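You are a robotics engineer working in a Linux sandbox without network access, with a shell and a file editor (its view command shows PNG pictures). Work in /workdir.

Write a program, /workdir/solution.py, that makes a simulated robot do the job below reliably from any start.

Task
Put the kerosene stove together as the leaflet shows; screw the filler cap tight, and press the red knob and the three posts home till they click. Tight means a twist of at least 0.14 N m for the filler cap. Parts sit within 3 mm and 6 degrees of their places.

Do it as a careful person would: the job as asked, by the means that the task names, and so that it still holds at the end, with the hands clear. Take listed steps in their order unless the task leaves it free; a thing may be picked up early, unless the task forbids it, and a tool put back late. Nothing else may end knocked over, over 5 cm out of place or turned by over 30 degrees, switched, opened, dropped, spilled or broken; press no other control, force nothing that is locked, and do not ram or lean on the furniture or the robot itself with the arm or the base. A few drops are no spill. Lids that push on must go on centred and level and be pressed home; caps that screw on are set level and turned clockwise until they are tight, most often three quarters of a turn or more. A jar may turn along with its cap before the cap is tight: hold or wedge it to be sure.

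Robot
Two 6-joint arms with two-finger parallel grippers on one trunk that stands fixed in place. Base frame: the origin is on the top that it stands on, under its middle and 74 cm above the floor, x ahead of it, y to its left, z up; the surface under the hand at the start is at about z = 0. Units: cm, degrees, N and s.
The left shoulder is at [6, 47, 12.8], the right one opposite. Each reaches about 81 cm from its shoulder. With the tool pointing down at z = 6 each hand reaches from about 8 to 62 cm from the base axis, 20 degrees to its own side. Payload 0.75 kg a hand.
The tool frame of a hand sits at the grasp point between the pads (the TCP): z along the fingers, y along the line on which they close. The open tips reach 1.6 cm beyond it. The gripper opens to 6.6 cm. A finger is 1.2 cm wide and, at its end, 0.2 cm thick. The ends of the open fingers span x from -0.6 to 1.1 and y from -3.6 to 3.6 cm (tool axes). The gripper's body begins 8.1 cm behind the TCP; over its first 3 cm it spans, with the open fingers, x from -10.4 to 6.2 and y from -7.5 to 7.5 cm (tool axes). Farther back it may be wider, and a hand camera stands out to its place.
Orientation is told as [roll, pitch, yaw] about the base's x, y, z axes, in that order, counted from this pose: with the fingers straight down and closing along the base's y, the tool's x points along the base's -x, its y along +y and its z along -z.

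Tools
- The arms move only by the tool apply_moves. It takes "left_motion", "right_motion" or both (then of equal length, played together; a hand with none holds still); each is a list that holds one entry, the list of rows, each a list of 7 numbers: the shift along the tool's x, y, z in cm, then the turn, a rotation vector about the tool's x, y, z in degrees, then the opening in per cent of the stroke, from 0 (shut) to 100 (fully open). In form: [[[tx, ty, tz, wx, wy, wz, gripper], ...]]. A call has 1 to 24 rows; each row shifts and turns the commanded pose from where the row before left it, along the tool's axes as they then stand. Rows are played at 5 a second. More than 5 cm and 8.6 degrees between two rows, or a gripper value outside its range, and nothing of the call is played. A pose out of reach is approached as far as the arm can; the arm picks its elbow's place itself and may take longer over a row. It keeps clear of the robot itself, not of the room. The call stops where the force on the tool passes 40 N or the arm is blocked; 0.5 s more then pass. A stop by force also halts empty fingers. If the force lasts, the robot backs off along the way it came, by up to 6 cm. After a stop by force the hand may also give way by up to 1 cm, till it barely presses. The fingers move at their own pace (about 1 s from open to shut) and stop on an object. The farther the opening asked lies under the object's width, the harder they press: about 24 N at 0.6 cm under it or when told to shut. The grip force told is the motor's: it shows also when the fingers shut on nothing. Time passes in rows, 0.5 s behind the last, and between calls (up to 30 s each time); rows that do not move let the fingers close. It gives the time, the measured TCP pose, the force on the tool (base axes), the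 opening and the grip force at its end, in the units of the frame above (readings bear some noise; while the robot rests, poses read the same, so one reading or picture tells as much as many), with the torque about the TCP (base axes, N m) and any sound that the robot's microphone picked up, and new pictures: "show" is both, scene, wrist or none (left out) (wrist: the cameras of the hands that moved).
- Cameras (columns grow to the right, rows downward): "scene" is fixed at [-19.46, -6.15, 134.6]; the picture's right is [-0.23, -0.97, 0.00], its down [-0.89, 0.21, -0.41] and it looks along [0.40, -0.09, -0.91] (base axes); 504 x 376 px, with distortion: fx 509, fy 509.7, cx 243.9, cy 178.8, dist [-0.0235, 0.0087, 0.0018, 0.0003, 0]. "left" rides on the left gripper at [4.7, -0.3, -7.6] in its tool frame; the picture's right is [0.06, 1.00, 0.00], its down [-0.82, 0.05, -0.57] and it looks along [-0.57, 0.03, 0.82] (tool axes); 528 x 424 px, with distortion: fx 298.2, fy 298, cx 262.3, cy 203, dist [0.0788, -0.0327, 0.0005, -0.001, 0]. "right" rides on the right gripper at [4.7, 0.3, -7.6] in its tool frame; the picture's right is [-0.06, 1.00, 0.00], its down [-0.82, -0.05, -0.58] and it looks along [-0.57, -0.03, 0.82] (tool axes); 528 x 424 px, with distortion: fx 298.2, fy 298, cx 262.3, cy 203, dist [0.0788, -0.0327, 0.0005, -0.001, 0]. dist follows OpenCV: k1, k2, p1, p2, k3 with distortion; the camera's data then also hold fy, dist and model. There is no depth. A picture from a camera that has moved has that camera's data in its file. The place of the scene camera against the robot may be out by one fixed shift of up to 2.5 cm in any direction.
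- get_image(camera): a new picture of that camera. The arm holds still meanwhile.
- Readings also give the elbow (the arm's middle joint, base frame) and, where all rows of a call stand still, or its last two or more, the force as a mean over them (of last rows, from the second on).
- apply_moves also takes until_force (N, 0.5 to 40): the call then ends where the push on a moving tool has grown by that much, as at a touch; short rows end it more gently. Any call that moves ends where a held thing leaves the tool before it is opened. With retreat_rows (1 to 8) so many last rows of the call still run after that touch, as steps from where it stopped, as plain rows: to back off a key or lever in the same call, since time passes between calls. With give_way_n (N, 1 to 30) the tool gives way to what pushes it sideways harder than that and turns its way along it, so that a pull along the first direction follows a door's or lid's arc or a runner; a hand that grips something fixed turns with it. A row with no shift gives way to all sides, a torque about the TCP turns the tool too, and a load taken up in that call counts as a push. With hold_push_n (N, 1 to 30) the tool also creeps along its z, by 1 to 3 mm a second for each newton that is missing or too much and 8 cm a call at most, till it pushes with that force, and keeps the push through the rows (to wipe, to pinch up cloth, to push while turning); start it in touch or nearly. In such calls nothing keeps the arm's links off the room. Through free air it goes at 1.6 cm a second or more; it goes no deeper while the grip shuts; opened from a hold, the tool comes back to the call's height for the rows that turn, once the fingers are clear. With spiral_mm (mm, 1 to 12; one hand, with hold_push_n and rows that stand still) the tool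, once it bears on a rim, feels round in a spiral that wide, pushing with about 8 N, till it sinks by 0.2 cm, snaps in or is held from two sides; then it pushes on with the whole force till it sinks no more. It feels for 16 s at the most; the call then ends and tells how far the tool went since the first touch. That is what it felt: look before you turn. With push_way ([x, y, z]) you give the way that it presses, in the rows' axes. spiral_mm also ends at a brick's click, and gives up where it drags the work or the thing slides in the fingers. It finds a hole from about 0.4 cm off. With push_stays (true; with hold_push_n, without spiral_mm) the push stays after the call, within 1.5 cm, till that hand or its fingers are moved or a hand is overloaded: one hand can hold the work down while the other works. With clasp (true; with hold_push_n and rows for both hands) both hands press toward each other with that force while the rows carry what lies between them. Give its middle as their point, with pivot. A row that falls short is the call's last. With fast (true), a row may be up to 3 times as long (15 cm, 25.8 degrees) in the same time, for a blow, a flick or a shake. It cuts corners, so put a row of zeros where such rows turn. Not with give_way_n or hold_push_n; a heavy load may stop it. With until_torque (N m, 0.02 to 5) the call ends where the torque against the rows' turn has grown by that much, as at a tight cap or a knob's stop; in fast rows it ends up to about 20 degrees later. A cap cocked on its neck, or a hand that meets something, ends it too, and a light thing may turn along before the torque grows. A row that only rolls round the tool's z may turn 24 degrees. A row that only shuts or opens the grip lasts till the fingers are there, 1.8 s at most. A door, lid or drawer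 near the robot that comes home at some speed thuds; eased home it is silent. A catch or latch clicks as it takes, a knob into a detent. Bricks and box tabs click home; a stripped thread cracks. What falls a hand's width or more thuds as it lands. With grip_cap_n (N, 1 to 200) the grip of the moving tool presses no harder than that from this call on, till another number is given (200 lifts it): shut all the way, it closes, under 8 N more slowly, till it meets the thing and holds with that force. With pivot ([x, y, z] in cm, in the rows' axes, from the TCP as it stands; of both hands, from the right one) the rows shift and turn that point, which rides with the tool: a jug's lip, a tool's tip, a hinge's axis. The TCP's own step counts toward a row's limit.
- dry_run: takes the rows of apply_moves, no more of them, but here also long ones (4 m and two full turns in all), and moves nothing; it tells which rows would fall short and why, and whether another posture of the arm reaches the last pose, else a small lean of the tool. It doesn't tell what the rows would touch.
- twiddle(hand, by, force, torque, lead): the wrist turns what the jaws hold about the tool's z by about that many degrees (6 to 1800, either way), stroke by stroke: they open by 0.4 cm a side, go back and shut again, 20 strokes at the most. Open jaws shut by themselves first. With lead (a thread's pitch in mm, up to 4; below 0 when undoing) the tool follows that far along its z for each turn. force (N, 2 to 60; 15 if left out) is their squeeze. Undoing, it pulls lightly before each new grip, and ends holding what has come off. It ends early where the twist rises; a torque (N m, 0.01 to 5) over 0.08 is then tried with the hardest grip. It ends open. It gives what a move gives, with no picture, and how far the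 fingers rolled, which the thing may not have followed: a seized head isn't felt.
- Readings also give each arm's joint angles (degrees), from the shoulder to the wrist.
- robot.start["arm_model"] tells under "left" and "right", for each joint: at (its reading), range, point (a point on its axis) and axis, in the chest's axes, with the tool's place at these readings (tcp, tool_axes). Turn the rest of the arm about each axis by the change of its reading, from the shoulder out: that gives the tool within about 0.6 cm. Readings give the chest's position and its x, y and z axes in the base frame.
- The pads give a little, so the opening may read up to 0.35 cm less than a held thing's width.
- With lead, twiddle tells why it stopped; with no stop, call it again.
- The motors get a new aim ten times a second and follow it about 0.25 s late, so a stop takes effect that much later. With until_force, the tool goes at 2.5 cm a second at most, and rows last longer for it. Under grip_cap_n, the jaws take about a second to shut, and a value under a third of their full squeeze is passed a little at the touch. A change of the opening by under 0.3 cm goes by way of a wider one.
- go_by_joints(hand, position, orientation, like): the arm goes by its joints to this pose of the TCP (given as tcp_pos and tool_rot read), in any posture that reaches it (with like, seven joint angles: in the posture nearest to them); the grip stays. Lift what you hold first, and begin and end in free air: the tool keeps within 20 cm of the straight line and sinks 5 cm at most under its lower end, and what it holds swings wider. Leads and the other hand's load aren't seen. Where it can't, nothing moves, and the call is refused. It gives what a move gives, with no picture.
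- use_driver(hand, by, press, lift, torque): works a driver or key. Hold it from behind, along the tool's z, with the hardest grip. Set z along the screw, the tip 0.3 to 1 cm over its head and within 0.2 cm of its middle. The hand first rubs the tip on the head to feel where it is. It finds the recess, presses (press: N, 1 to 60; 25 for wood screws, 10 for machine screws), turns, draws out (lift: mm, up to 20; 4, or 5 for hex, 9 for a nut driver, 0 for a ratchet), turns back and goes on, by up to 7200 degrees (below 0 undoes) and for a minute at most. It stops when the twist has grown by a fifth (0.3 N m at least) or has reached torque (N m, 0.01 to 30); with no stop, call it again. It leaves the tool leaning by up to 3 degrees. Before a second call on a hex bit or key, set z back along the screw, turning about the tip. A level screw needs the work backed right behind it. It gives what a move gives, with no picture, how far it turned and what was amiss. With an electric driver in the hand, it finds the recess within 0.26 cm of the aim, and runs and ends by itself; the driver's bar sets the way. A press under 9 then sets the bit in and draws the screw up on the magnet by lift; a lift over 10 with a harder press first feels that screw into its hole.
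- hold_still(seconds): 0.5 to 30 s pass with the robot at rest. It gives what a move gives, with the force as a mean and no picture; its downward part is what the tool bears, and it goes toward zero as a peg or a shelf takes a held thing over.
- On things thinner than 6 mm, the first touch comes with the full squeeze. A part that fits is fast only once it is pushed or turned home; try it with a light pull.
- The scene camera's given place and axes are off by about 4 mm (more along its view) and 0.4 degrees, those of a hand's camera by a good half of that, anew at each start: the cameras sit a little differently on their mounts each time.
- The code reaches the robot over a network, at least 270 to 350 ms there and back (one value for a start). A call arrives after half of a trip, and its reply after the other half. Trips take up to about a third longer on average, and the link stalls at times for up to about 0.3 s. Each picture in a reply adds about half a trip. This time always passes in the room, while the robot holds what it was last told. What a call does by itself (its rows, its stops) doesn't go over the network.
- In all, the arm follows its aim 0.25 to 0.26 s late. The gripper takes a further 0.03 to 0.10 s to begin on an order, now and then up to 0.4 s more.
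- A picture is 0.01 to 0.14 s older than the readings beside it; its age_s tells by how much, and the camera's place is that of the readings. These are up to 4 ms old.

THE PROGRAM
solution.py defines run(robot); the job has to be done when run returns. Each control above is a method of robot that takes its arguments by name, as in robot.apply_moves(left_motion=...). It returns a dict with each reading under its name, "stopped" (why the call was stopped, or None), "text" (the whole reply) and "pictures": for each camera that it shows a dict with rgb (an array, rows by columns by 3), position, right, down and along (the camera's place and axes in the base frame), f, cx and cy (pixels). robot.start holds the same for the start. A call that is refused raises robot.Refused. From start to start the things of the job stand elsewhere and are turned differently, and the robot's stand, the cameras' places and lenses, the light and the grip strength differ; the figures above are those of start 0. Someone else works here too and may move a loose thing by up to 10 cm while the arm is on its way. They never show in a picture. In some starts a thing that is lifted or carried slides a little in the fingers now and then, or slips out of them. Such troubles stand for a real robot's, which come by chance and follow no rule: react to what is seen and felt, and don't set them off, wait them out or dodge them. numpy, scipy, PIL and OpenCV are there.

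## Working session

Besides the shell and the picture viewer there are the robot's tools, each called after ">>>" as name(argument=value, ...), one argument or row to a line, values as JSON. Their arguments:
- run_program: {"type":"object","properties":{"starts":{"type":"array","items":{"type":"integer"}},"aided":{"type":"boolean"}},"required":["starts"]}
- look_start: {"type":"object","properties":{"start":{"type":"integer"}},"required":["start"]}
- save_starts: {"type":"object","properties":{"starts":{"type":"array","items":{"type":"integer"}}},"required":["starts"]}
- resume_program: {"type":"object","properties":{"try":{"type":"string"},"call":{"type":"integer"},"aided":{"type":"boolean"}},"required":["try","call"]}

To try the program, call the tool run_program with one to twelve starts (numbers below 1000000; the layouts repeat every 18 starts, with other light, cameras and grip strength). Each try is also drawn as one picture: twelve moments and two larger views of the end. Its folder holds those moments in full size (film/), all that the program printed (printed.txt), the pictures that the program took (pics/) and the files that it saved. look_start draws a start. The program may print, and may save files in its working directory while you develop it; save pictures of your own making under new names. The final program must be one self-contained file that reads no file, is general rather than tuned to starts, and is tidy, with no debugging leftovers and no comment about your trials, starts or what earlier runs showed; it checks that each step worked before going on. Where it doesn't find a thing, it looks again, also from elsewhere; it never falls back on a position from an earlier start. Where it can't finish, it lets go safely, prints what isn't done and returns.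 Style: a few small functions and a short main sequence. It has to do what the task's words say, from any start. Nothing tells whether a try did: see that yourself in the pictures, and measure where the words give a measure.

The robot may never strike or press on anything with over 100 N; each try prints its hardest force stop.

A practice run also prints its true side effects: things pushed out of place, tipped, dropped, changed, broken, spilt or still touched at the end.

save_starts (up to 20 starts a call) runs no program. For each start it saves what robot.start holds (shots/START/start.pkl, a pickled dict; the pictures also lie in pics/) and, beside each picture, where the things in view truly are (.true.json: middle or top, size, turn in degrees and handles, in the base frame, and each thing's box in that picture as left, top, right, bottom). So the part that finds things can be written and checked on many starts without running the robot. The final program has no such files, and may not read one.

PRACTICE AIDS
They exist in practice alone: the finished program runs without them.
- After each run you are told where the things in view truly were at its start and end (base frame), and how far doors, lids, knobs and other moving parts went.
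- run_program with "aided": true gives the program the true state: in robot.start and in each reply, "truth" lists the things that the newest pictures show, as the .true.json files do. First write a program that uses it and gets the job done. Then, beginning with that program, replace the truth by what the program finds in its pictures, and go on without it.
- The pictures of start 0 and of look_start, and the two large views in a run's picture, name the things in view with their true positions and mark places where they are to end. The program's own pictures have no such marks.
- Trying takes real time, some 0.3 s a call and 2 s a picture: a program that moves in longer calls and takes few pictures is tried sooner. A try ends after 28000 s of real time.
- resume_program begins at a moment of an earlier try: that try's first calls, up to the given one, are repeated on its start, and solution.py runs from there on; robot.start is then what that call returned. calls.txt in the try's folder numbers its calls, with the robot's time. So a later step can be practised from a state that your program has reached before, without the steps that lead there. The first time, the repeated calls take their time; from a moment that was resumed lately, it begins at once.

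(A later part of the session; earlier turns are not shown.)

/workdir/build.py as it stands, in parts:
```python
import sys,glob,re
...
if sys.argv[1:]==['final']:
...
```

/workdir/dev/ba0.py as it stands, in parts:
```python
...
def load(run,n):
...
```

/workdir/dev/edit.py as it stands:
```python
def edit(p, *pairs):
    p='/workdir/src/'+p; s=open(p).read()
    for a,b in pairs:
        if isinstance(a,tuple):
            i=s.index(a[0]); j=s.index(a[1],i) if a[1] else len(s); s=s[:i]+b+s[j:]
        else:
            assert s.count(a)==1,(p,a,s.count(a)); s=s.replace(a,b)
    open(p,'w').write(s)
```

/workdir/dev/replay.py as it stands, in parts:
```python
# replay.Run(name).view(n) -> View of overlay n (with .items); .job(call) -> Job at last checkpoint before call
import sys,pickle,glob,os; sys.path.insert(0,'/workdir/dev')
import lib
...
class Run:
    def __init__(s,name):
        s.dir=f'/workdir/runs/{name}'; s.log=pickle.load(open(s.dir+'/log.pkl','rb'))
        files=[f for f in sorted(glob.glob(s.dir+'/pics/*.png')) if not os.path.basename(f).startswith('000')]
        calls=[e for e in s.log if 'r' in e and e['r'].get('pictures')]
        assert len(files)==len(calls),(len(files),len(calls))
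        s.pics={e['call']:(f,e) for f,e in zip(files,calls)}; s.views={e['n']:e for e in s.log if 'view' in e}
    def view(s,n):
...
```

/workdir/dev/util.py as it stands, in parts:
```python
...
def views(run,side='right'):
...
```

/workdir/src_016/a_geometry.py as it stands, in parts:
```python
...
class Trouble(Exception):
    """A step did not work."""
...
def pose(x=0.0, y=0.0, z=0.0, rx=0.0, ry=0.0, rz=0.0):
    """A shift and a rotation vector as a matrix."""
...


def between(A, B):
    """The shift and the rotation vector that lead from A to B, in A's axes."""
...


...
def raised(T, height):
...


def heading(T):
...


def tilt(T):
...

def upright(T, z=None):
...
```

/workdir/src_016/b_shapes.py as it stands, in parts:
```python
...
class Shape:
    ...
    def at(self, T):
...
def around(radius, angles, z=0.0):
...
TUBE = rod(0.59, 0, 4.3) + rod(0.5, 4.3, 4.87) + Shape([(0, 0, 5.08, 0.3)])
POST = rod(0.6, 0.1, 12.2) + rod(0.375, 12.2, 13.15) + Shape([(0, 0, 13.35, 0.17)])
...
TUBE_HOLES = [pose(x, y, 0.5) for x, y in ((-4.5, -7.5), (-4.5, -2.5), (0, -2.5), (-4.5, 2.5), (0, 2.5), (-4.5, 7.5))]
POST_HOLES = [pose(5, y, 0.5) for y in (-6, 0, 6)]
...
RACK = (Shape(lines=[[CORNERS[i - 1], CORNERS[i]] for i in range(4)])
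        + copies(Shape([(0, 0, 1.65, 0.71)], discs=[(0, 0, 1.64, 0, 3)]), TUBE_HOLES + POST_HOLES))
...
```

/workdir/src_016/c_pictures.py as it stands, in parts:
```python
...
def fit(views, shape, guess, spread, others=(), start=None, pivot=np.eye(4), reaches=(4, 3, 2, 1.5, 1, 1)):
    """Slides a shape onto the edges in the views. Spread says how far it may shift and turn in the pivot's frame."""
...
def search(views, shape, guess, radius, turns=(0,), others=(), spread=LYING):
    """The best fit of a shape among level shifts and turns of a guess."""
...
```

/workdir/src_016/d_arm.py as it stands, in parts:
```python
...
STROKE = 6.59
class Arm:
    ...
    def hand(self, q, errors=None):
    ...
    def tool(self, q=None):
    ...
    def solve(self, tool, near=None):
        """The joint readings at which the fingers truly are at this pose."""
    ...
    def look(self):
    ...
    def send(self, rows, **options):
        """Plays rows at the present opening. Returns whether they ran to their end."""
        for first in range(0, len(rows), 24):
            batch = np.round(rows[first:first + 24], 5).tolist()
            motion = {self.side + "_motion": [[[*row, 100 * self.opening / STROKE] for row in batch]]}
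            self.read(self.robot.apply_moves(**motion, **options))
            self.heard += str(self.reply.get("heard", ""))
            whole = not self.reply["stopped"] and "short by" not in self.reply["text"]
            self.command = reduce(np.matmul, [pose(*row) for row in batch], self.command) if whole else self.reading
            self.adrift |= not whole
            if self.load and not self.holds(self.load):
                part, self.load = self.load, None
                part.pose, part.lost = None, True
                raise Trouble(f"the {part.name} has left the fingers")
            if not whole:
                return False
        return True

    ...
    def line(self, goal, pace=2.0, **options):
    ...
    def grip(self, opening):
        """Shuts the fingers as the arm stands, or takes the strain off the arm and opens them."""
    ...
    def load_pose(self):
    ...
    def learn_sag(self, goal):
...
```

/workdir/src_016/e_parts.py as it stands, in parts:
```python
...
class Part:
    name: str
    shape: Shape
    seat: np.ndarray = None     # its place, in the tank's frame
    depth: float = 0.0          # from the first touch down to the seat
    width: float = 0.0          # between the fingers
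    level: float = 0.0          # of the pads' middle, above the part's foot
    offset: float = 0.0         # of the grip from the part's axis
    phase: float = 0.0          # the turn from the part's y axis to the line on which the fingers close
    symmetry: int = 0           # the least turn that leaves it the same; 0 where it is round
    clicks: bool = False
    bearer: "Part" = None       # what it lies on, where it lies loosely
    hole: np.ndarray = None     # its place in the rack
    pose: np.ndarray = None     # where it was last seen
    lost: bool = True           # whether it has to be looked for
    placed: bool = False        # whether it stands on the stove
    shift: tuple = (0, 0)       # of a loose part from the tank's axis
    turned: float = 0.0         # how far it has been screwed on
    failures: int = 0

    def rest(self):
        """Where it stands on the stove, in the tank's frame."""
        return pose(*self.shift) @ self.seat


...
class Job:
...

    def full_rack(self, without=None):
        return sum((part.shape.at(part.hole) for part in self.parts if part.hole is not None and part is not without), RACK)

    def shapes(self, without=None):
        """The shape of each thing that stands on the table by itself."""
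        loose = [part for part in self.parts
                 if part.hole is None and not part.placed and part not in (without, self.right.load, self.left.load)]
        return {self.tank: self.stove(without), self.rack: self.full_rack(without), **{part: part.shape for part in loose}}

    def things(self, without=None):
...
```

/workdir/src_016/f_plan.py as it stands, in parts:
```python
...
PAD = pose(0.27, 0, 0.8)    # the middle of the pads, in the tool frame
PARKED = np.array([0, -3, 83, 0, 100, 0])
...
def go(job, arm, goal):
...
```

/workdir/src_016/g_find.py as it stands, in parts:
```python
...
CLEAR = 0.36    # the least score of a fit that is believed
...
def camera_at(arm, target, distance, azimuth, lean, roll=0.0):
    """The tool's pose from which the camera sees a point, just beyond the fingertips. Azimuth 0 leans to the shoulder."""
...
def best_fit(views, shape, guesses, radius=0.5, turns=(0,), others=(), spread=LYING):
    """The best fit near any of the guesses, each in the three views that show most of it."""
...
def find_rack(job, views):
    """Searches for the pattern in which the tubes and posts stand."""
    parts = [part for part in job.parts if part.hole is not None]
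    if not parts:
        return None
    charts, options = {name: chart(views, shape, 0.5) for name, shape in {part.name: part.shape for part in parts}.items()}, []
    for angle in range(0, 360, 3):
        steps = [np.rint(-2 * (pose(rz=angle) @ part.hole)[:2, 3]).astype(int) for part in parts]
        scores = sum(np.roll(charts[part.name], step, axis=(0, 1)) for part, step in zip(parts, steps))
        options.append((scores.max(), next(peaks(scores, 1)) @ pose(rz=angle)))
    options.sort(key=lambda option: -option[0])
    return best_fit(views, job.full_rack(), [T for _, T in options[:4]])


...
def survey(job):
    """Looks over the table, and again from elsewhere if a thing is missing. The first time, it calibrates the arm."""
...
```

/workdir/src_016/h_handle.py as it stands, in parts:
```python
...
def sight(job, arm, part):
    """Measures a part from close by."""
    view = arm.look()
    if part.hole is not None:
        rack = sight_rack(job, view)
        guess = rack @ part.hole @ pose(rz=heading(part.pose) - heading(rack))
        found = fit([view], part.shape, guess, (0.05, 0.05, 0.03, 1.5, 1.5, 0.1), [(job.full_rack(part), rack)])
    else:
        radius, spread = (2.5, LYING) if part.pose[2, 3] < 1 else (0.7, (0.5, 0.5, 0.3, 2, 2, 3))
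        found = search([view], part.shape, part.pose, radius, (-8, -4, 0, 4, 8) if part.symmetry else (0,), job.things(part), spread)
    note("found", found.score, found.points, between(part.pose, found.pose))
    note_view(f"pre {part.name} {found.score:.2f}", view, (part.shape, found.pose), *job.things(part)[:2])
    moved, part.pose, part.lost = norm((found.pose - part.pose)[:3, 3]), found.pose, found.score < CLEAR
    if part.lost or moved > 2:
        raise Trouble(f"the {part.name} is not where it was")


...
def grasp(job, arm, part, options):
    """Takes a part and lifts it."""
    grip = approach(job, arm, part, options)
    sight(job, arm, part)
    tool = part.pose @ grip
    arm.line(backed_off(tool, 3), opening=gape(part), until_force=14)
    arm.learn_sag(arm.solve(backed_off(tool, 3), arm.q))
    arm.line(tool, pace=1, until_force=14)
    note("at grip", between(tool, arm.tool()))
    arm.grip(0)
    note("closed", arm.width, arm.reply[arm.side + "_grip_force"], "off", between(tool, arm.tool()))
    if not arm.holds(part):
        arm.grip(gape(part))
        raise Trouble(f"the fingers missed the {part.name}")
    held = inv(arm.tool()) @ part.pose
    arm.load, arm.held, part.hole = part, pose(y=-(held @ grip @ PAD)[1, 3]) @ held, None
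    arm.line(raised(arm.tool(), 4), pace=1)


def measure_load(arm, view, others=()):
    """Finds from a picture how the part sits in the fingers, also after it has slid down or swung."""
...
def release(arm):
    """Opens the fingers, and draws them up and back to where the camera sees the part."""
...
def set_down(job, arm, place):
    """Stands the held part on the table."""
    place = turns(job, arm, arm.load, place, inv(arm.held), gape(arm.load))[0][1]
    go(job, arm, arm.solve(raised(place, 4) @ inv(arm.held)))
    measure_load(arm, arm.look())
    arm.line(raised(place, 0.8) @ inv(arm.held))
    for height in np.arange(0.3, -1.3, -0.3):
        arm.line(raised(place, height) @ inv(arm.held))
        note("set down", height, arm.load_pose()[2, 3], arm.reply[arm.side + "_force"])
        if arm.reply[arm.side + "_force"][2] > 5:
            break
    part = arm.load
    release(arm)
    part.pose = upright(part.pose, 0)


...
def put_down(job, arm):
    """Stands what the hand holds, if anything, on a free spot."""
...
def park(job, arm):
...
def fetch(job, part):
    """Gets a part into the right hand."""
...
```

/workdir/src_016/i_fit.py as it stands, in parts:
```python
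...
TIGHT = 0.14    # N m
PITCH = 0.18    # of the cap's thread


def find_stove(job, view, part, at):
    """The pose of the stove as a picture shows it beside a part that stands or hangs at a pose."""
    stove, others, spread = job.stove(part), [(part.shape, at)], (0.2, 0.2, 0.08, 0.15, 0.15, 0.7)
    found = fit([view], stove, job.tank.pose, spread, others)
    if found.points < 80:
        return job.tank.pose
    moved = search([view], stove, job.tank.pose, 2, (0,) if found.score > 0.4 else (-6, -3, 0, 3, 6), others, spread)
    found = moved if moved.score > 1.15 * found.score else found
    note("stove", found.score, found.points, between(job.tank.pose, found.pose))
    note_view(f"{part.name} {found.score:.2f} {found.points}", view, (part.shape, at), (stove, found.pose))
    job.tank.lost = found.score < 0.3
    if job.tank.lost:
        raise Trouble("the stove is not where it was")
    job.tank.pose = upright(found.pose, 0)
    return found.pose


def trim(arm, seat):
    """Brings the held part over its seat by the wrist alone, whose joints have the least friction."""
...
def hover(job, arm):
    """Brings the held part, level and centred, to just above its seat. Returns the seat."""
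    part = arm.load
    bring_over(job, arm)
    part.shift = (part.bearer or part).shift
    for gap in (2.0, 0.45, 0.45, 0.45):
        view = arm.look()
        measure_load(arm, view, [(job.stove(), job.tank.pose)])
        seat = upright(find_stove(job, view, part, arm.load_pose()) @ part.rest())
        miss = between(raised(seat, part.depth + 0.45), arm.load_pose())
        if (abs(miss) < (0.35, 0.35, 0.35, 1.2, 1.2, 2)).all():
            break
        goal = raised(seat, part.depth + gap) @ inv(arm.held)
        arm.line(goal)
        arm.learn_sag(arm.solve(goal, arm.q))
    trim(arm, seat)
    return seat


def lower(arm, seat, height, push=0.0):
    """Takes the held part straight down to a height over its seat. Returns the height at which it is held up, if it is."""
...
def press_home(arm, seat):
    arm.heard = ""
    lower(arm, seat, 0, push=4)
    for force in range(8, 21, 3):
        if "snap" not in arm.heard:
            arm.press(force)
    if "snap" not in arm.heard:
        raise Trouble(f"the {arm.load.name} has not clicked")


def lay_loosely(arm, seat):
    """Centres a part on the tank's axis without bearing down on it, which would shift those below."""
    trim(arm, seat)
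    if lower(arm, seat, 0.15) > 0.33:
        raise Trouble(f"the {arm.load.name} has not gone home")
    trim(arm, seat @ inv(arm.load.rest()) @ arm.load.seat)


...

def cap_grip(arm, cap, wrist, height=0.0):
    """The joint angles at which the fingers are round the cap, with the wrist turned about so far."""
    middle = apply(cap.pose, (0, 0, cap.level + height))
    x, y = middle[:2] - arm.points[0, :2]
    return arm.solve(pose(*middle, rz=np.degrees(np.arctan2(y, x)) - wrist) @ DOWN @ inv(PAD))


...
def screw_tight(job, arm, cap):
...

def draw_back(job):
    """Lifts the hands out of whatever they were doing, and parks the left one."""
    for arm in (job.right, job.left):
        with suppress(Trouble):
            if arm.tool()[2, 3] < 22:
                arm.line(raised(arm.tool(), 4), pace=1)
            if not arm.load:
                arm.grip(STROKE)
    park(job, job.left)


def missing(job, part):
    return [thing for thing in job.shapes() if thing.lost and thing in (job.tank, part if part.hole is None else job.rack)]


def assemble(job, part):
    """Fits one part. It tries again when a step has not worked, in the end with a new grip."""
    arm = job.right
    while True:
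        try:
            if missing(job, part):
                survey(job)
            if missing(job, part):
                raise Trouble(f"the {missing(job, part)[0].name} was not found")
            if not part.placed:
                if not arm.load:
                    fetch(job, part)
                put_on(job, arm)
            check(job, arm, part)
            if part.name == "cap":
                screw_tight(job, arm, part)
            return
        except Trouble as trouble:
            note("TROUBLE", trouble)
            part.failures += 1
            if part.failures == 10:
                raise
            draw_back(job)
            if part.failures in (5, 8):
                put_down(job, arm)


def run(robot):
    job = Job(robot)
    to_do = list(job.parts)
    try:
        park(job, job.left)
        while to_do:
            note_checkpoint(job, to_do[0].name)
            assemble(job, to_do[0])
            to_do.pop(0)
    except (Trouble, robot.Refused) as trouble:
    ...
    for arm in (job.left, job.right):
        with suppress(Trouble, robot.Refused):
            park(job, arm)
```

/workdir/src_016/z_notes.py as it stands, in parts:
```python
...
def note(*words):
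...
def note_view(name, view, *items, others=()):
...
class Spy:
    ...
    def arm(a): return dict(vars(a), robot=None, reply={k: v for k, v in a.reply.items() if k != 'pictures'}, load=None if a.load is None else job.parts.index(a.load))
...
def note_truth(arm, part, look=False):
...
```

```bash
cd /workdir && grep -n -A22 "left the fingers" runs/016_start91/log.txt | cut -c1-170 | head -50; grep -n "view .* survey" runs/016_start91/log.txt | awk '{print $1,$2,$4}' | tr '\n' ' ' | cut -c1-900; grep -l "left the fingers" runs/*/log.txt
```

```text
982:[558 1133] TROUBLE the post has left the fingers
983-[559 1134]   >> apply_moves stopped in row 1 (right hand): the held thing left the tool; the commanded pose is now the measured one
984-[560 1136]    play 1 miss [-0.34  0.13 -0.09  0.2   0.66  0.19] cm [-0.17  0.13 -0.03] w 6.6 F [0.8, -0.6, -1.8]
985-[562 1138]    play 2 miss [-0.13 -0.45 -0.36  0.2   0.67 -0.04] cm [-0.27  0.01  0.45] w 6.6 F [0.4, 0.1, 1.7]
986-[565 1145]    play 22 miss [-0.13 -0.27  0.3  -0.17  0.12 -0.24] cm [-0.22 -0.04  0.03] w 0.0 F [0.2, -0.5, 1.0]
987-[568 1149]    play 6 miss [-0.17 -0.05 -0.21  0.29 -0.09  0.23] cm [0.06 0.01 0.1 ] w 0.0 F [-2.3, -1.1, -1.3]
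988-[571 1153]    play 6 miss [-0.07  0.06 -0.04 -0.1   0.23 -0.07] cm [-0.02 -0.08  0.02] w 0.0 F [0.1, 0.5, 1.2]
989-[574 1157]    play 6 miss [ 0.23  0.14 -0.29  0.33 -0.1   0.35] cm [-0.02  0.25  0.04] w 0.0 F [0.6, 0.1, -0.4]
990-[577 1161]    play 6 miss [-0.19  0.18  0.12 -0.11  0.05 -0.08] cm [ 0.11 -0.05 -0.12] w 0.0 F [2.0, 2.8, 1.9]
991-[580 1165]    play 6 miss [ 0.21 -0.22 -0.5   0.05  0.07  0.09] cm [-0.11  0.05  0.31] w 0.0 F [0.6, 1.8, 0.6]
992-[583 1170]    play 9 miss [ 0.2   0.07  0.29 -0.44 -0.11 -0.3 ] cm [-0.01 -0.01 -0.19] w 0.0 F [-1.9, -5.6, -3.2]
993-[586 1174]    play 5 miss [-0.06 -0.3   0.26  0.03 -0.12  0.21] cm [-0.01 -0.09  0.1 ] w 0.0 F [-0.2, 1.2, -0.4]
994-[589 1178]    play 5 miss [-0.06  0.16  0.09 -0.12  0.1  -0.24] cm [ 0.05 -0.07 -0.16] w 0.0 F [-4.0, -3.3, -4.3]
995-[592 1182]    play 7 miss [-0.31 -0.12  0.    0.11  0.06 -0.01] cm [ 0.02 -0.21  0.09] w 0.0 F [-3.0, -1.7, -2.0]
996-[595 1186]    play 8 miss [-0.3   0.35  0.6  -0.13 -0.2  -0.29] cm [-0.03 -0.27 -0.56] w 0.0 F [2.9, -1.0, 2.5]
997-[596 1187]    fits [(0.5, 0.222, 32, -28)]
998-[596 1187]    fits [(0.49, 0.143, 22, -4)]
999-[596 1187]    fits [(0.57, 0.245, 36, -50)]
1000-[596 1187] survey tank (array([ 32.2 , -28.42]), 0)
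1001-[596 1187] survey ring (array([ 36.44, -49.75]), 2)
1002-[596 1187] survey rack (array([22.34, -3.92]), 25)
1003-[596 1187]    fits [(0.23, 0.011, 47, 27), (0.29, 0.014, 53, 24), (0.17, 0.006, 48, 22), (0.32, 0.016, 56, 28), (0.44, 0.01, 45, 24)]
1004-[596 1187] survey post None
59:[62 104] 9 60:[62 104] 10 61:[62 104] 11 62:[62 104] 12 63:[62 104] 13 64:[62 104] 14 65:[62 104] 15 66:[62 104] 16 67:[62 104] 17 68:[62 104] 18 69:[62 104] 19 1023:[626 1236] 129 1024:[626 1236] 130 1025:[626 1236] 131 1026:[626 1236] 132 1027:[626 1236] 133 1028:[626 1236] 134 1029:[626 1236] 135 1030:[626 1236] 136 1031:[626 1236] 137 1032:[626 1236] 138 1033:[626 1236] 139 1034:[626 1236] 140 1035:[626 1236] 141 1036:[626 1236] 142 1037:[626 1236] 143 1038:[626 1236] 144 1039:[626 1236] 145 1040:[626 1236] 146 1041:[626 1236] 147 1042:[626 1236] 148 1043:[626 1236] 149 1085:[693 1345] 150 1086:[693 1345] 151 1087:[693 1345] 152 1088:[693 1345] 153 1089:[693 1345] 154 1090:[693 1345] 155 1091:[693 1345] 156 1092:[693 1345] 157 1093:[693 1345] 158 1094:[693 1345] 159 1095:[693 1345] 160 1096:[693 1345] 161 1097:[693 1345] 162 1098:[693 1345] 163 1099:[693 1345] 164 1100:[693 1345] 
runs/015_start57/log.txt
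runs/016_start91/log.txt
```

```bash
cd /workdir && cat > /tmp/e1.py <<'E'
import sys; sys.path.insert(0,'/workdir/dev')
from edit import edit
edit('d_arm.py',('''                part, self.load = self.load, None
                part.pose, part.lost = None, True
                raise Trouble(f"the {part.name} has left the fingers")
''','''                part, self.load, part.lost = self.load, None, True
                raise Trouble(f"the {part.name} has left the fingers")
'''))
edit('e_parts.py',('# where it was last seen','# where it was last seen, or would come down if it slipped'))
edit('h_handle.py',('''    measure_load(arm, arm.look())
    arm.line(raised(place, 0.8)''','''    arm.load.pose = place
    measure_load(arm, arm.look())
    arm.line(raised(place, 0.8)'''))
edit('i_fit.py',
('''PITCH = 0.18    # of the cap's thread
''','''PITCH = 0.18    # of the cap's thread
AIMS = [(-0.04, 0), (-0.09, -0.04), (-0.04, 0.05), (0.03, -0.04), (-0.16, -0.08), (0.05, 0.08)]    # one for each attempt
'''),
('''    moved = search([view], stove, job.tank.pose, 2, (0,) if found.score > 0.4 else (-6, -3, 0, 3, 6), others, spread)
    found = moved if moved.score > 1.15 * found.score else found
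''','''    for angles in ((0,), (-6, -3, 3, 6)):
        moved = search([view], stove, job.tank.pose, 2, angles, others, spread)
        found = moved if moved.score > 1.15 * found.score else found
        if found.score > 0.4:
            break
'''),
('''    """Brings the held part, level and centred, to just above its seat. Returns the seat."""''','''    """Brings the held part, level, to just above its seat. Returns the seat."""'''),
('''        seat = upright(find_stove(job, view, part, arm.load_pose()) @ part.rest())
''','''        seat = part.pose = upright(find_stove(job, view, part, arm.load_pose()) @ part.rest())
'''),
('''        arm.learn_sag(arm.solve(goal, arm.q))
    trim(arm, seat)
    return seat
''','''        arm.learn_sag(arm.solve(goal, arm.q))
    return seat
'''),
(('def lay_loosely(','def cap_grip('),'''def lay_loosely(arm, aim, axis):
    """Centres a part on the tank's axis without bearing down on it, which would shift those below."""
    trim(arm, aim)
    if lower(arm, aim, 0.15) > 0.33:
        raise Trouble(f"the {arm.load.name} has not gone home")
    trim(arm, axis)


def put_on(job, arm):
    """Seats the held part and lets go of it. Each new attempt aims a little differently."""
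    part = arm.load
    seat = hover(job, arm)
    aim = seat @ pose(*AIMS[part.failures % len(AIMS)])
    trim(arm, aim)
    if part.depth > 0.8 and lower(arm, aim, part.depth - 0.55) > part.depth - 0.35:
        raise Trouble(f"the {part.name} has caught on a rim")
    if part.clicks:
        press_home(arm, seat)
    elif part.bearer:
        lay_loosely(arm, aim, seat @ inv(part.rest()) @ part.seat)
    else:
        if part.depth > 0.8:
            lower(arm, seat, 0.3)
            trim(arm, seat)
        if lower(arm, seat, -0.1, push=1) > 0.33:
            raise Trouble(f"the {part.name} has not gone home")
    part.placed = True
    release(arm)


def measure_shift(job, view, part, stove):
    """Measures how far a loose part lies from the tank's axis. Returns the pose of the tank itself."""
    loose = [other for other in job.parts if other.placed and other.bearer]
    covers = [(other.shape, stove @ other.rest()) for other in loose]
    tank = fit([view], job.stove(*loose), stove, (0.3, 0.3, 0.2, 0.5, 0.5, 2), covers).pose
    found = fit([view], part.shape, stove @ part.rest(), (0.15, 0.15, 0.05, 0.2, 0.2, 0.5), [(job.stove(part), tank)])
    note("   burner", part.name, found.score, found.points, between(tank @ pose(z=part.seat[2, 3]), found.pose)[:5])
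    job.tank.pose, part.shift = upright(tank, 0), (inv(tank) @ found.pose)[:2, 3]
    note("   tank", tank[:3, 3], heading(tank), tilt(tank))
    return tank


def is_seated(job, view, part):
    """Measures a part that should stand in its seat."""
    stove = find_stove(job, view, part, job.tank.pose @ part.seat)
    if part.bearer:
        stove = measure_shift(job, view, part, stove)
    seat = stove @ part.seat
    found = fit([view], part.shape, seat, (0.15, 0.15, 0.3, 2, 2, 2), [(job.stove(part), stove)], reaches=(8, 6, 4, 3, 2, 1, 1))
    miss = between(seat, found.pose)
    note("check", found.score, found.points, miss)
    note_view(f"check {found.score:.2f}", view, (part.shape, found.pose), (job.stove(part), stove))
    part.pose, part.lost = found.pose, found.score < 0.3
    return not part.lost and norm(miss[:2]) < 0.25 and miss[2] < 0.35 and norm(miss[3:5]) < 3


def check(job, arm, part):
    """Looks whether a part stands in its seat, from other sides too if it doesn't seem to."""
    point, distance = (pose(z=9), 26) if part.bearer else (raised(part.seat, part.level), 18)
    for azimuth in (0, -45, 45):
        if azimuth or part.bearer:
            with suppress(Trouble):
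                go(job, arm, arm.solve(camera_at(arm, (job.tank.pose @ point)[:3, 3], distance, azimuth, 10)))
        if is_seated(job, arm.look(), part):
            note_truth(arm, part)
            return
    note_truth(arm, part)
    part.placed = False
    raise Trouble(f"the {part.name} does not sit in its place")


'''),
(('def draw_back(','def missing('),'''def draw_back(arm):
    """Lifts a hand out of whatever it was doing. It keeps its load, and lets go of anything else."""
    with suppress(Trouble):
        if not arm.load:
            arm.grip(arm.width + 0.7)
    with suppress(Trouble):
        if arm.tool()[2, 3] < 22:
            arm.line(raised(arm.tool(), 4), pace=1)
        if not arm.load:
            arm.grip(STROKE)


'''),
('''            if part.failures == 10:
                raise
            draw_back(job)
            if part.failures in (5, 8):
                put_down(job, arm)
''','''            if part.failures == 14:
                raise
            draw_back(arm)
            if job.left.load or abs(job.left.q - PARKED).max() > 5:
                draw_back(job.left)
                park(job, job.left)
            if part.failures in (7, 11):
                put_down(job, arm)
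'''),
('''        with suppress(Trouble, robot.Refused):
            park(job, arm)
''','''        with suppress(Trouble, robot.Refused):
            draw_back(arm)
            park(job, arm)
'''))
E
python3 /tmp/e1.py && python3 build.py lib && cat > /tmp/t1.py <<'E'
import sys; sys.path.insert(0,'/workdir/dev')
from replay import *
r=Run('016_start91'); views=[r.view(n) for n in range(129,139)]
job=r.job(600)
rack=best_fit(views,job.full_rack(),[job.rack.pose],1.5,(-4,0,4))
lib.note=lambda *a:print('   ',*a)
for name,shape,holes in (('post',POST,POST_HOLES),('tube',TUBE,TUBE_HOLES)):
    for h in holes: print(name,(rack@h)[:3,3], best_fit(views,shape,[rack@h],1.5,(-4,0,4)) is not None)
for name,shape,seats in (('post',POST,around(8.1,(60,300,180),5.0)),):
    for h in seats: print(name,'seat',best_fit(views,shape,[job.tank.pose@h],1.5,(-4,0,4)) is not None)
for p in job.parts[:13]: print(p.name,'seat',best_fit(views,p.shape,[job.tank.pose@p.seat],1.5,(-4,0,4)) is not None)
E
python3 /tmp/t1.py 2>&1 | cut -c1-150
```

```text
Traceback (most recent call last):
  File "/tmp/t1.py", line 8, in <module>
    for h in holes: print(name,(rack@h)[:3,3], best_fit(views,shape,[rack@h],1.5,(-4,0,4)) is not None)
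                                ~~~~^~
ValueError: matmul: Input operand 0 does not have enough dimensions (has 0, gufunc core with signature (n?,k),(k,m?)->(n?,m?) requires 1)
```

```bash
cd /workdir && cat > /tmp/t1.py <<'E'
import sys; sys.path.insert(0,'/workdir/dev')
from replay import *
r=Run('016_start91'); views=[r.view(n) for n in range(129,140)]
job=r.job(600); print(job.rack.pose[:3,3],[ (p.name,p.placed) for p in job.parts], [v.call for v in views])
lib.note=lambda *a:print('   ',*a)
rack=best_fit(views,job.full_rack(),[job.rack.pose],1.5,(-4,0,4))
if rack is None: rack=views[0].items[1]
for name,shape,holes in (('post',POST,POST_HOLES),('tube',TUBE,TUBE_HOLES)):
    for h in holes: print(name,(rack@h)[:3,3], best_fit(views,shape,[rack@h],1.5,(-4,0,4)) is not None)
for name,shape,seats in (('post',POST,around(8.1,(60,300,180),5.0)),):
    for h in seats: print(name,'seat',best_fit(views,shape,[job.tank.pose@h],1.5,(-4,0,4)) is not None)
for p in job.parts[:13]: print(p.name,'seat',best_fit(views,p.shape,[job.tank.pose@p.seat],1.5,(-4,0,4)) is not None)
E
python3 /tmp/t1.py 2>&1 | cut -c1-350
```

```text
[22.5  -3.67  0.  ] [('knob', True), ('cap', True), ('tube', True), ('tube', True), ('tube', True), ('tube', True), ('tube', True), ('tube', True), ('plate', True), ('shield', True), ('wide sleeve', True), ('narrow sleeve', True), ('spreader', True), ('post', False), ('post', False), ('post', False), ('ring', False)] [566, 569, 572, 575, 578, 581, 
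       fits [(0.14, 0.003, 21, -5)]
       fits [(0.17, 0.016, 28, -9)]
post [29.4 -7.3  0.5] False
       fits [(0.21, 0.004, 28, -1)]
post [26.91 -1.84  0.5 ] False
       fits [(0.18, 0.008, 26, 2)]
post [24.42  3.62  0.5 ] False
       fits [(0.2, 0.011, 20, -14)]
tube [ 21.37 -12.6    0.5 ] False
       fits [(0.24, 0.031, 19, -9)]
tube [19.3  -8.05  0.5 ] False
       fits [(0.17, 0.02, 23, -4)]
tube [23.4  -6.18  0.5 ] False
       fits [(0.21, 0.013, 16, -5)]
tube [17.23 -3.5   0.5 ] False
       fits [(0.18, 0.018, 22, -3)]
tube [21.32 -1.63  0.5 ] False
       fits [(0.24, 0.031, 14, 1)]
tube [15.15  1.05  0.5 ] False
       fits [(0.17, 0.007, 37, -23)]
post seat False
       fits [(0.2, 0.021, 35, -34)]
post seat False
       fits [(0.16, 0.017, 25, -27)]
post seat False
       fits [(0.16, 0.001, 29, -36)]
knob seat False
       fits [(0.24, 0.019, 27, -20)]
cap seat False
       fits [(0.16, 0.012, 36, -27)]
tube seat False
       fits [(0.21, 0.018, 33, -24)]
tube seat False
       fits [(0.17, 0.01, 30, -26)]
tube seat False
       fits [(0.14, 0.011, 31, -29)]
tube seat False
       fits [(0.18, 0.025, 33, -31)]
tube seat False
       fits [(0.18, 0.018, 34, -31)]
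tube seat False
       fits [(0.14, 0.008, 34, -28)]
plate seat False
       fits [(0.18, 0.016, 34, -27)]
shield seat False
       fits [(0.16, 0.018, 31, -27)]
wide sleeve seat False
       fits [(0.24, 0.037, 34, -28)]
narrow sleeve seat False
       fits [(0.17, 0.007, 34, -28)]
spreader seat False
```

```bash
cd /workdir && cat > /tmp/t2.py <<'E'
import sys; sys.path.insert(0,'/workdir/dev')
from replay import *
r=Run('016_start91'); 
print([(c,os.path.basename(f)) for c,(f,e) in r.pics.items() if 550<c<630])
for n in range(129,150):
    v=r.view(n); print(n,v.call,v.pose[:3,3],list(v.reply['pictures'].values())[0]['position'])
E
python3 /tmp/t2.py 2>&1 | cut -c1-900
```

```text
[(551, '232_right.png'), (554, '239_right.png'), (566, '241_right.png'), (569, '244_right.png'), (572, '253_right.png'), (575, '257_right.png'), (578, '264_right.png'), (581, '266_right.png'), (584, '268_right.png'), (587, '280_right.png'), (590, '282_right.png'), (593, '284_right.png'), (596, '297_right.png'), (599, '300_right.png'), (602, '308_right.png'), (605, '310_right.png'), (608, '312_right.png'), (611, '322_right.png'), (614, '324_right.png'), (617, '326_right.png'), (620, '337_right.png'), (623, '341_right.png'), (626, '349_right.png')]
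129 566 [ 28.68 -55.48  39.22] [ 29.43 -55.42  38.4 ]
130 569 [ 30.37 -47.12  39.3 ] [ 31.07 -46.81  38.48]
131 572 [ 28.95 -38.8   39.23] [ 29.4  -38.28  38.42]
132 575 [ 24.7  -31.2   39.24] [ 24.94 -30.51  38.42]
133 578 [ 18.37 -25.93  39.1 ] [ 18.37 -25.24  38.31]
134 581 [ 10.19 -23.06  39.5 ] [  9.94 -22.36  38.69]
135 584 [16.31 -9.02 34.53] [16.07 -8.13 33.87]
136 587 [ 25.74 -13.13  34.78] [ 25.77 -12.22  34.1 ]
137 590 [ 33.98 -19.34  34.54] [ 34.29 -18.47  33.85]
138 593 [ 43.   -33.89  34.78] [ 43.66 -33.28  34.13]
139 596 [ 44.75 -54.25  34.17] [ 45.68 -54.05  33.5 ]
140 599 [ 31.18 -51.54  37.97] [ 32.02 -51.35  37.25]
141 602 [ 31.33 -42.68  38.17] [ 32.05 -42.2   37.44]
142 605 [ 28.35 -34.27  37.99] [ 28.82 -33.56  37.28]
143 608 [ 22.6  -27.17  37.9 ] [ 22.75 -26.38  37.16]
144 611 [ 14.68 -23.01  38.  ] [ 14.54 -22.16  37.27]
145 614 [  6.14 -21.17  38.08] [  5.7  -20.43  37.36]
146 617 [20.12 -8.58 33.78] [19.97 -7.57 33.26]
147 620 [ 29.76 -13.48  33.95] [ 29.94 -12.47  33.43]
148 623 [ 41.72 -26.76  33.24] [ 42.32 -25.94  32.7 ]
149 626 [ 46.9  -47.4   34.12] [ 47.84 -47.02  33.6 ]
```

```bash
cd /workdir && sed -i "s|files=\[f for f in sorted(glob.glob(s.dir+'/pics/\*.png'))|files=[f for f in sorted(glob.glob(s.dir+'/pics/*.png'),key=lambda f:int(os.path.basename(f).split('_')[0]))|" dev/replay.py && python3 /tmp/t1.py 2>&1 | cut -c1-150 | paste - - 
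```

```text
[22.5  -3.67  0.  ] [('knob', True), ('cap', True), ('tube', True), ('tube', True), ('tube', True), ('tube', True), ('tube', True), ('tube', True), ('	       fits [(0.45, 0.121, 22, -4)]
       fits [(0.39, 0.059, 29, -7)]	post [29.35 -7.33  0.5 ] False
       fits [(0.26, 0.031, 28, -1)]	post [26.88 -1.86  0.5 ] False
       fits [(0.24, 0.028, 24, 2)]	post [24.4  3.6  0.5] False
       fits [(0.38, 0.083, 22, -13)]	tube [ 21.31 -12.61   0.5 ] False
       fits [(0.39, 0.072, 19, -8)]	tube [19.25 -8.06  0.5 ] False
       fits [(0.17, 0.009, 24, -7)]	tube [23.35 -6.2   0.5 ] False
       fits [(0.34, 0.029, 17, -4)]	tube [17.19 -3.5   0.5 ] False
       fits [(0.22, 0.003, 21, -2)]	tube [21.29 -1.65  0.5 ] False
       fits [(0.22, 0.017, 16, 0)]	tube [15.13  1.05  0.5 ] False
       fits [(0.19, 0.009, 35, -23)]	post seat False
       fits [(0.2, 0.019, 36, -36)]	post seat False
       fits [(0.15, 0.015, 23, -30)]	post seat False
       fits [(0.67, 0.409, 28, -35)]	knob seat True
       fits [(0.44, 0.089, 28, -22)]	cap seat True
       fits [(0.26, 0.017, 36, -25)]	tube seat False
       fits [(0.16, 0.003, 31, -25)]	tube seat False
       fits [(0.25, 0.017, 29, -27)]	tube seat False
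       fits [(0.17, 0.024, 28, -32)]	tube seat False
       fits [(0.21, 0.017, 33, -33)]	tube seat False
       fits [(0.22, 0.011, 34, -31)]	tube seat False
       fits [(0.24, 0.056, 32, -28)]	plate seat False
       fits [(0.44, 0.205, 32, -28)]	shield seat True
       fits [(0.3, 0.095, 31, -29)]	wide sleeve seat True
       fits [(0.29, 0.045, 32, -29)]	narrow sleeve seat False
       fits [(0.61, 0.154, 32, -28)]	spreader seat True
```

```bash
cd /workdir && cat > /tmp/e2.py <<'E'
import sys; sys.path.insert(0,'/workdir/dev')
from edit import edit
edit('d_arm.py',('''                part, self.load, part.lost = self.load, None, True
''','''                part, self.load = self.load, None
'''))
edit('e_parts.py',
('''    def full_rack(self, without=None):
        return sum((part.shape.at(part.hole) for part in self.parts if part.hole is not None and part is not without), RACK)
''','''    def waiting(self, without=None):
        """The parts that are neither on the stove nor in a hand."""
        return [part for part in self.parts if not part.placed and part not in (without, self.right.load, self.left.load)]

    def full_rack(self, without=None):
        return sum((part.shape.at(part.hole) for part in self.waiting(without) if part.hole is not None), RACK)
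'''),
('''        loose = [part for part in self.parts
                 if part.hole is None and not part.placed and part not in (without, self.right.load, self.left.load)]
        return {self.tank: self.stove(without), self.rack: self.full_rack(without), **{part: part.shape for part in loose}}
''','''        loose = {part: part.shape for part in self.waiting(without) if part.hole is None}
        return {self.tank: self.stove(without), self.rack: self.full_rack(without), **loose}
'''))
edit('g_find.py',('parts = [part for part in job.parts if part.hole is not None]','parts = [part for part in job.waiting() if part.hole is not None]'))
edit('h_handle.py',
('''    moved, part.pose, part.lost = norm((found.pose - part.pose)[:3, 3]), found.pose, found.score < CLEAR
    if part.lost or moved > 2:
        raise Trouble(f"the {part.name} is not where it was")
''','''    moved, part.lost = norm((found.pose - part.pose)[:3, 3]), found.score < CLEAR
    part.pose, part.hole = (part.pose, None) if part.lost else (found.pose, part.hole)
    if part.lost or moved > 2:
        raise Trouble(f"the {part.name} is not where it was")
'''),
('''    arm.load, arm.held, part.hole = part, pose(y=-(held @ grip @ PAD)[1, 3]) @ held, None
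''','''    arm.load, arm.held = part, pose(y=-(held @ grip @ PAD)[1, 3]) @ held
'''),
('''    arm.load.pose = place
''','''    arm.load.pose, arm.load.hole = place, None
'''))
edit('i_fit.py',
('''    part.shift = (part.bearer or part).shift
    for gap''','''    part.shift, part.hole = (part.bearer or part).shift, None
    part.pose = job.tank.pose @ part.rest()
    for gap'''),
('''        seat = part.pose = upright(''','''        seat = upright('''),
(('def missing(','def run('),'''def locate(job, part):
    """Looks over the table if the stove or the part has to be looked for."""
    needed = [thing for thing in job.shapes() if thing in (job.tank, part if part.hole is None else job.rack)]
    if any(thing.lost for thing in needed):
        survey(job)
    for thing in needed:
        if thing.pose is None:
            raise Trouble(f"the {thing.name} was not found")


def recover(job, part):
    """Gets the hands clear after a step has not worked. Now and then it puts the part down, for a new grip."""
    draw_back(job.right)
    if job.left.load or abs(job.left.q - PARKED).max() > 5:
        draw_back(job.left)
        park(job, job.left)
    if part.failures in (7, 11):
        put_down(job, job.right)


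def assemble(job, part):
    """Fits one part and checks it. It tries again where a step has not worked."""
    arm = job.right
    while True:
        try:
            locate(job, part)
            if not part.placed:
                if not arm.load:
                    fetch(job, part)
                put_on(job, arm)
            check(job, arm, part)
            if part.name == "cap":
                screw_tight(job, arm, part)
            return
        except Trouble as trouble:
            note("TROUBLE", trouble)
            part.failures += 1
            if part.failures == 14:
                raise
            recover(job, part)


'''))
E
python3 /tmp/e2.py && python3 build.py lib && python3 -c "
import sys; sys.path.insert(0,'dev'); import lib" && sed -n '/^def locate(/,$p' src/i_fit.py
```

```text
def locate(job, part):
    """Looks over the table if the stove or the part has to be looked for."""
    needed = [thing for thing in job.shapes() if thing in (job.tank, part if part.hole is None else job.rack)]
    if any(thing.lost for thing in needed):
        survey(job)
    for thing in needed:
        if thing.pose is None:
            raise Trouble(f"the {thing.name} was not found")


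def recover(job, part):
    """Gets the hands clear after a step has not worked. Now and then it puts the part down, for a new grip."""
    draw_back(job.right)
    if job.left.load or abs(job.left.q - PARKED).max() > 5:
        draw_back(job.left)
        park(job, job.left)
    if part.failures in (7, 11):
        put_down(job, job.right)


def assemble(job, part):
    """Fits one part and checks it. It tries again where a step has not worked."""
    arm = job.right
    while True:
        try:
            locate(job, part)
            if not part.placed:
                if not arm.load:
                    fetch(job, part)
                put_on(job, arm)
            check(job, arm, part)
            if part.name == "cap":
                screw_tight(job, arm, part)
            return
        except Trouble as trouble:
            note("TROUBLE", trouble)
            part.failures += 1
            if part.failures == 14:
                raise
            recover(job, part)


def run(robot):
    job = Job(robot)
    to_do = list(job.parts)
    try:
        park(job, job.left)
        while to_do:
            note_checkpoint(job, to_do[0].name)
            assemble(job, to_do[0])
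            to_do.pop(0)
    except (Trouble, robot.Refused) as trouble:
        print(f"Stopped: {trouble}. Not fitted: {', '.join(part.name for part in to_do)}.")
    for arm in (job.left, job.right):
        with suppress(Trouble, robot.Refused):
            draw_back(arm)
            park(job, arm)
```

```bash
cd /workdir && cat > /tmp/e3.py <<'E'
import sys; sys.path.insert(0,'/workdir/dev')
from edit import edit
edit('i_fit.py',('''    arm.heard = ""
    lower(arm, seat, 0, push=4)''','''    lower(arm, seat, 0, push=4)'''),
('''    aim = seat @ pose(*AIMS[part.failures % len(AIMS)])
''','''    aim, arm.heard = seat @ pose(*AIMS[part.failures % len(AIMS)]), ""
'''))
E
python3 /tmp/e3.py && python3 build.py && python3 -c "import solution"
```

```text
(no output)
```

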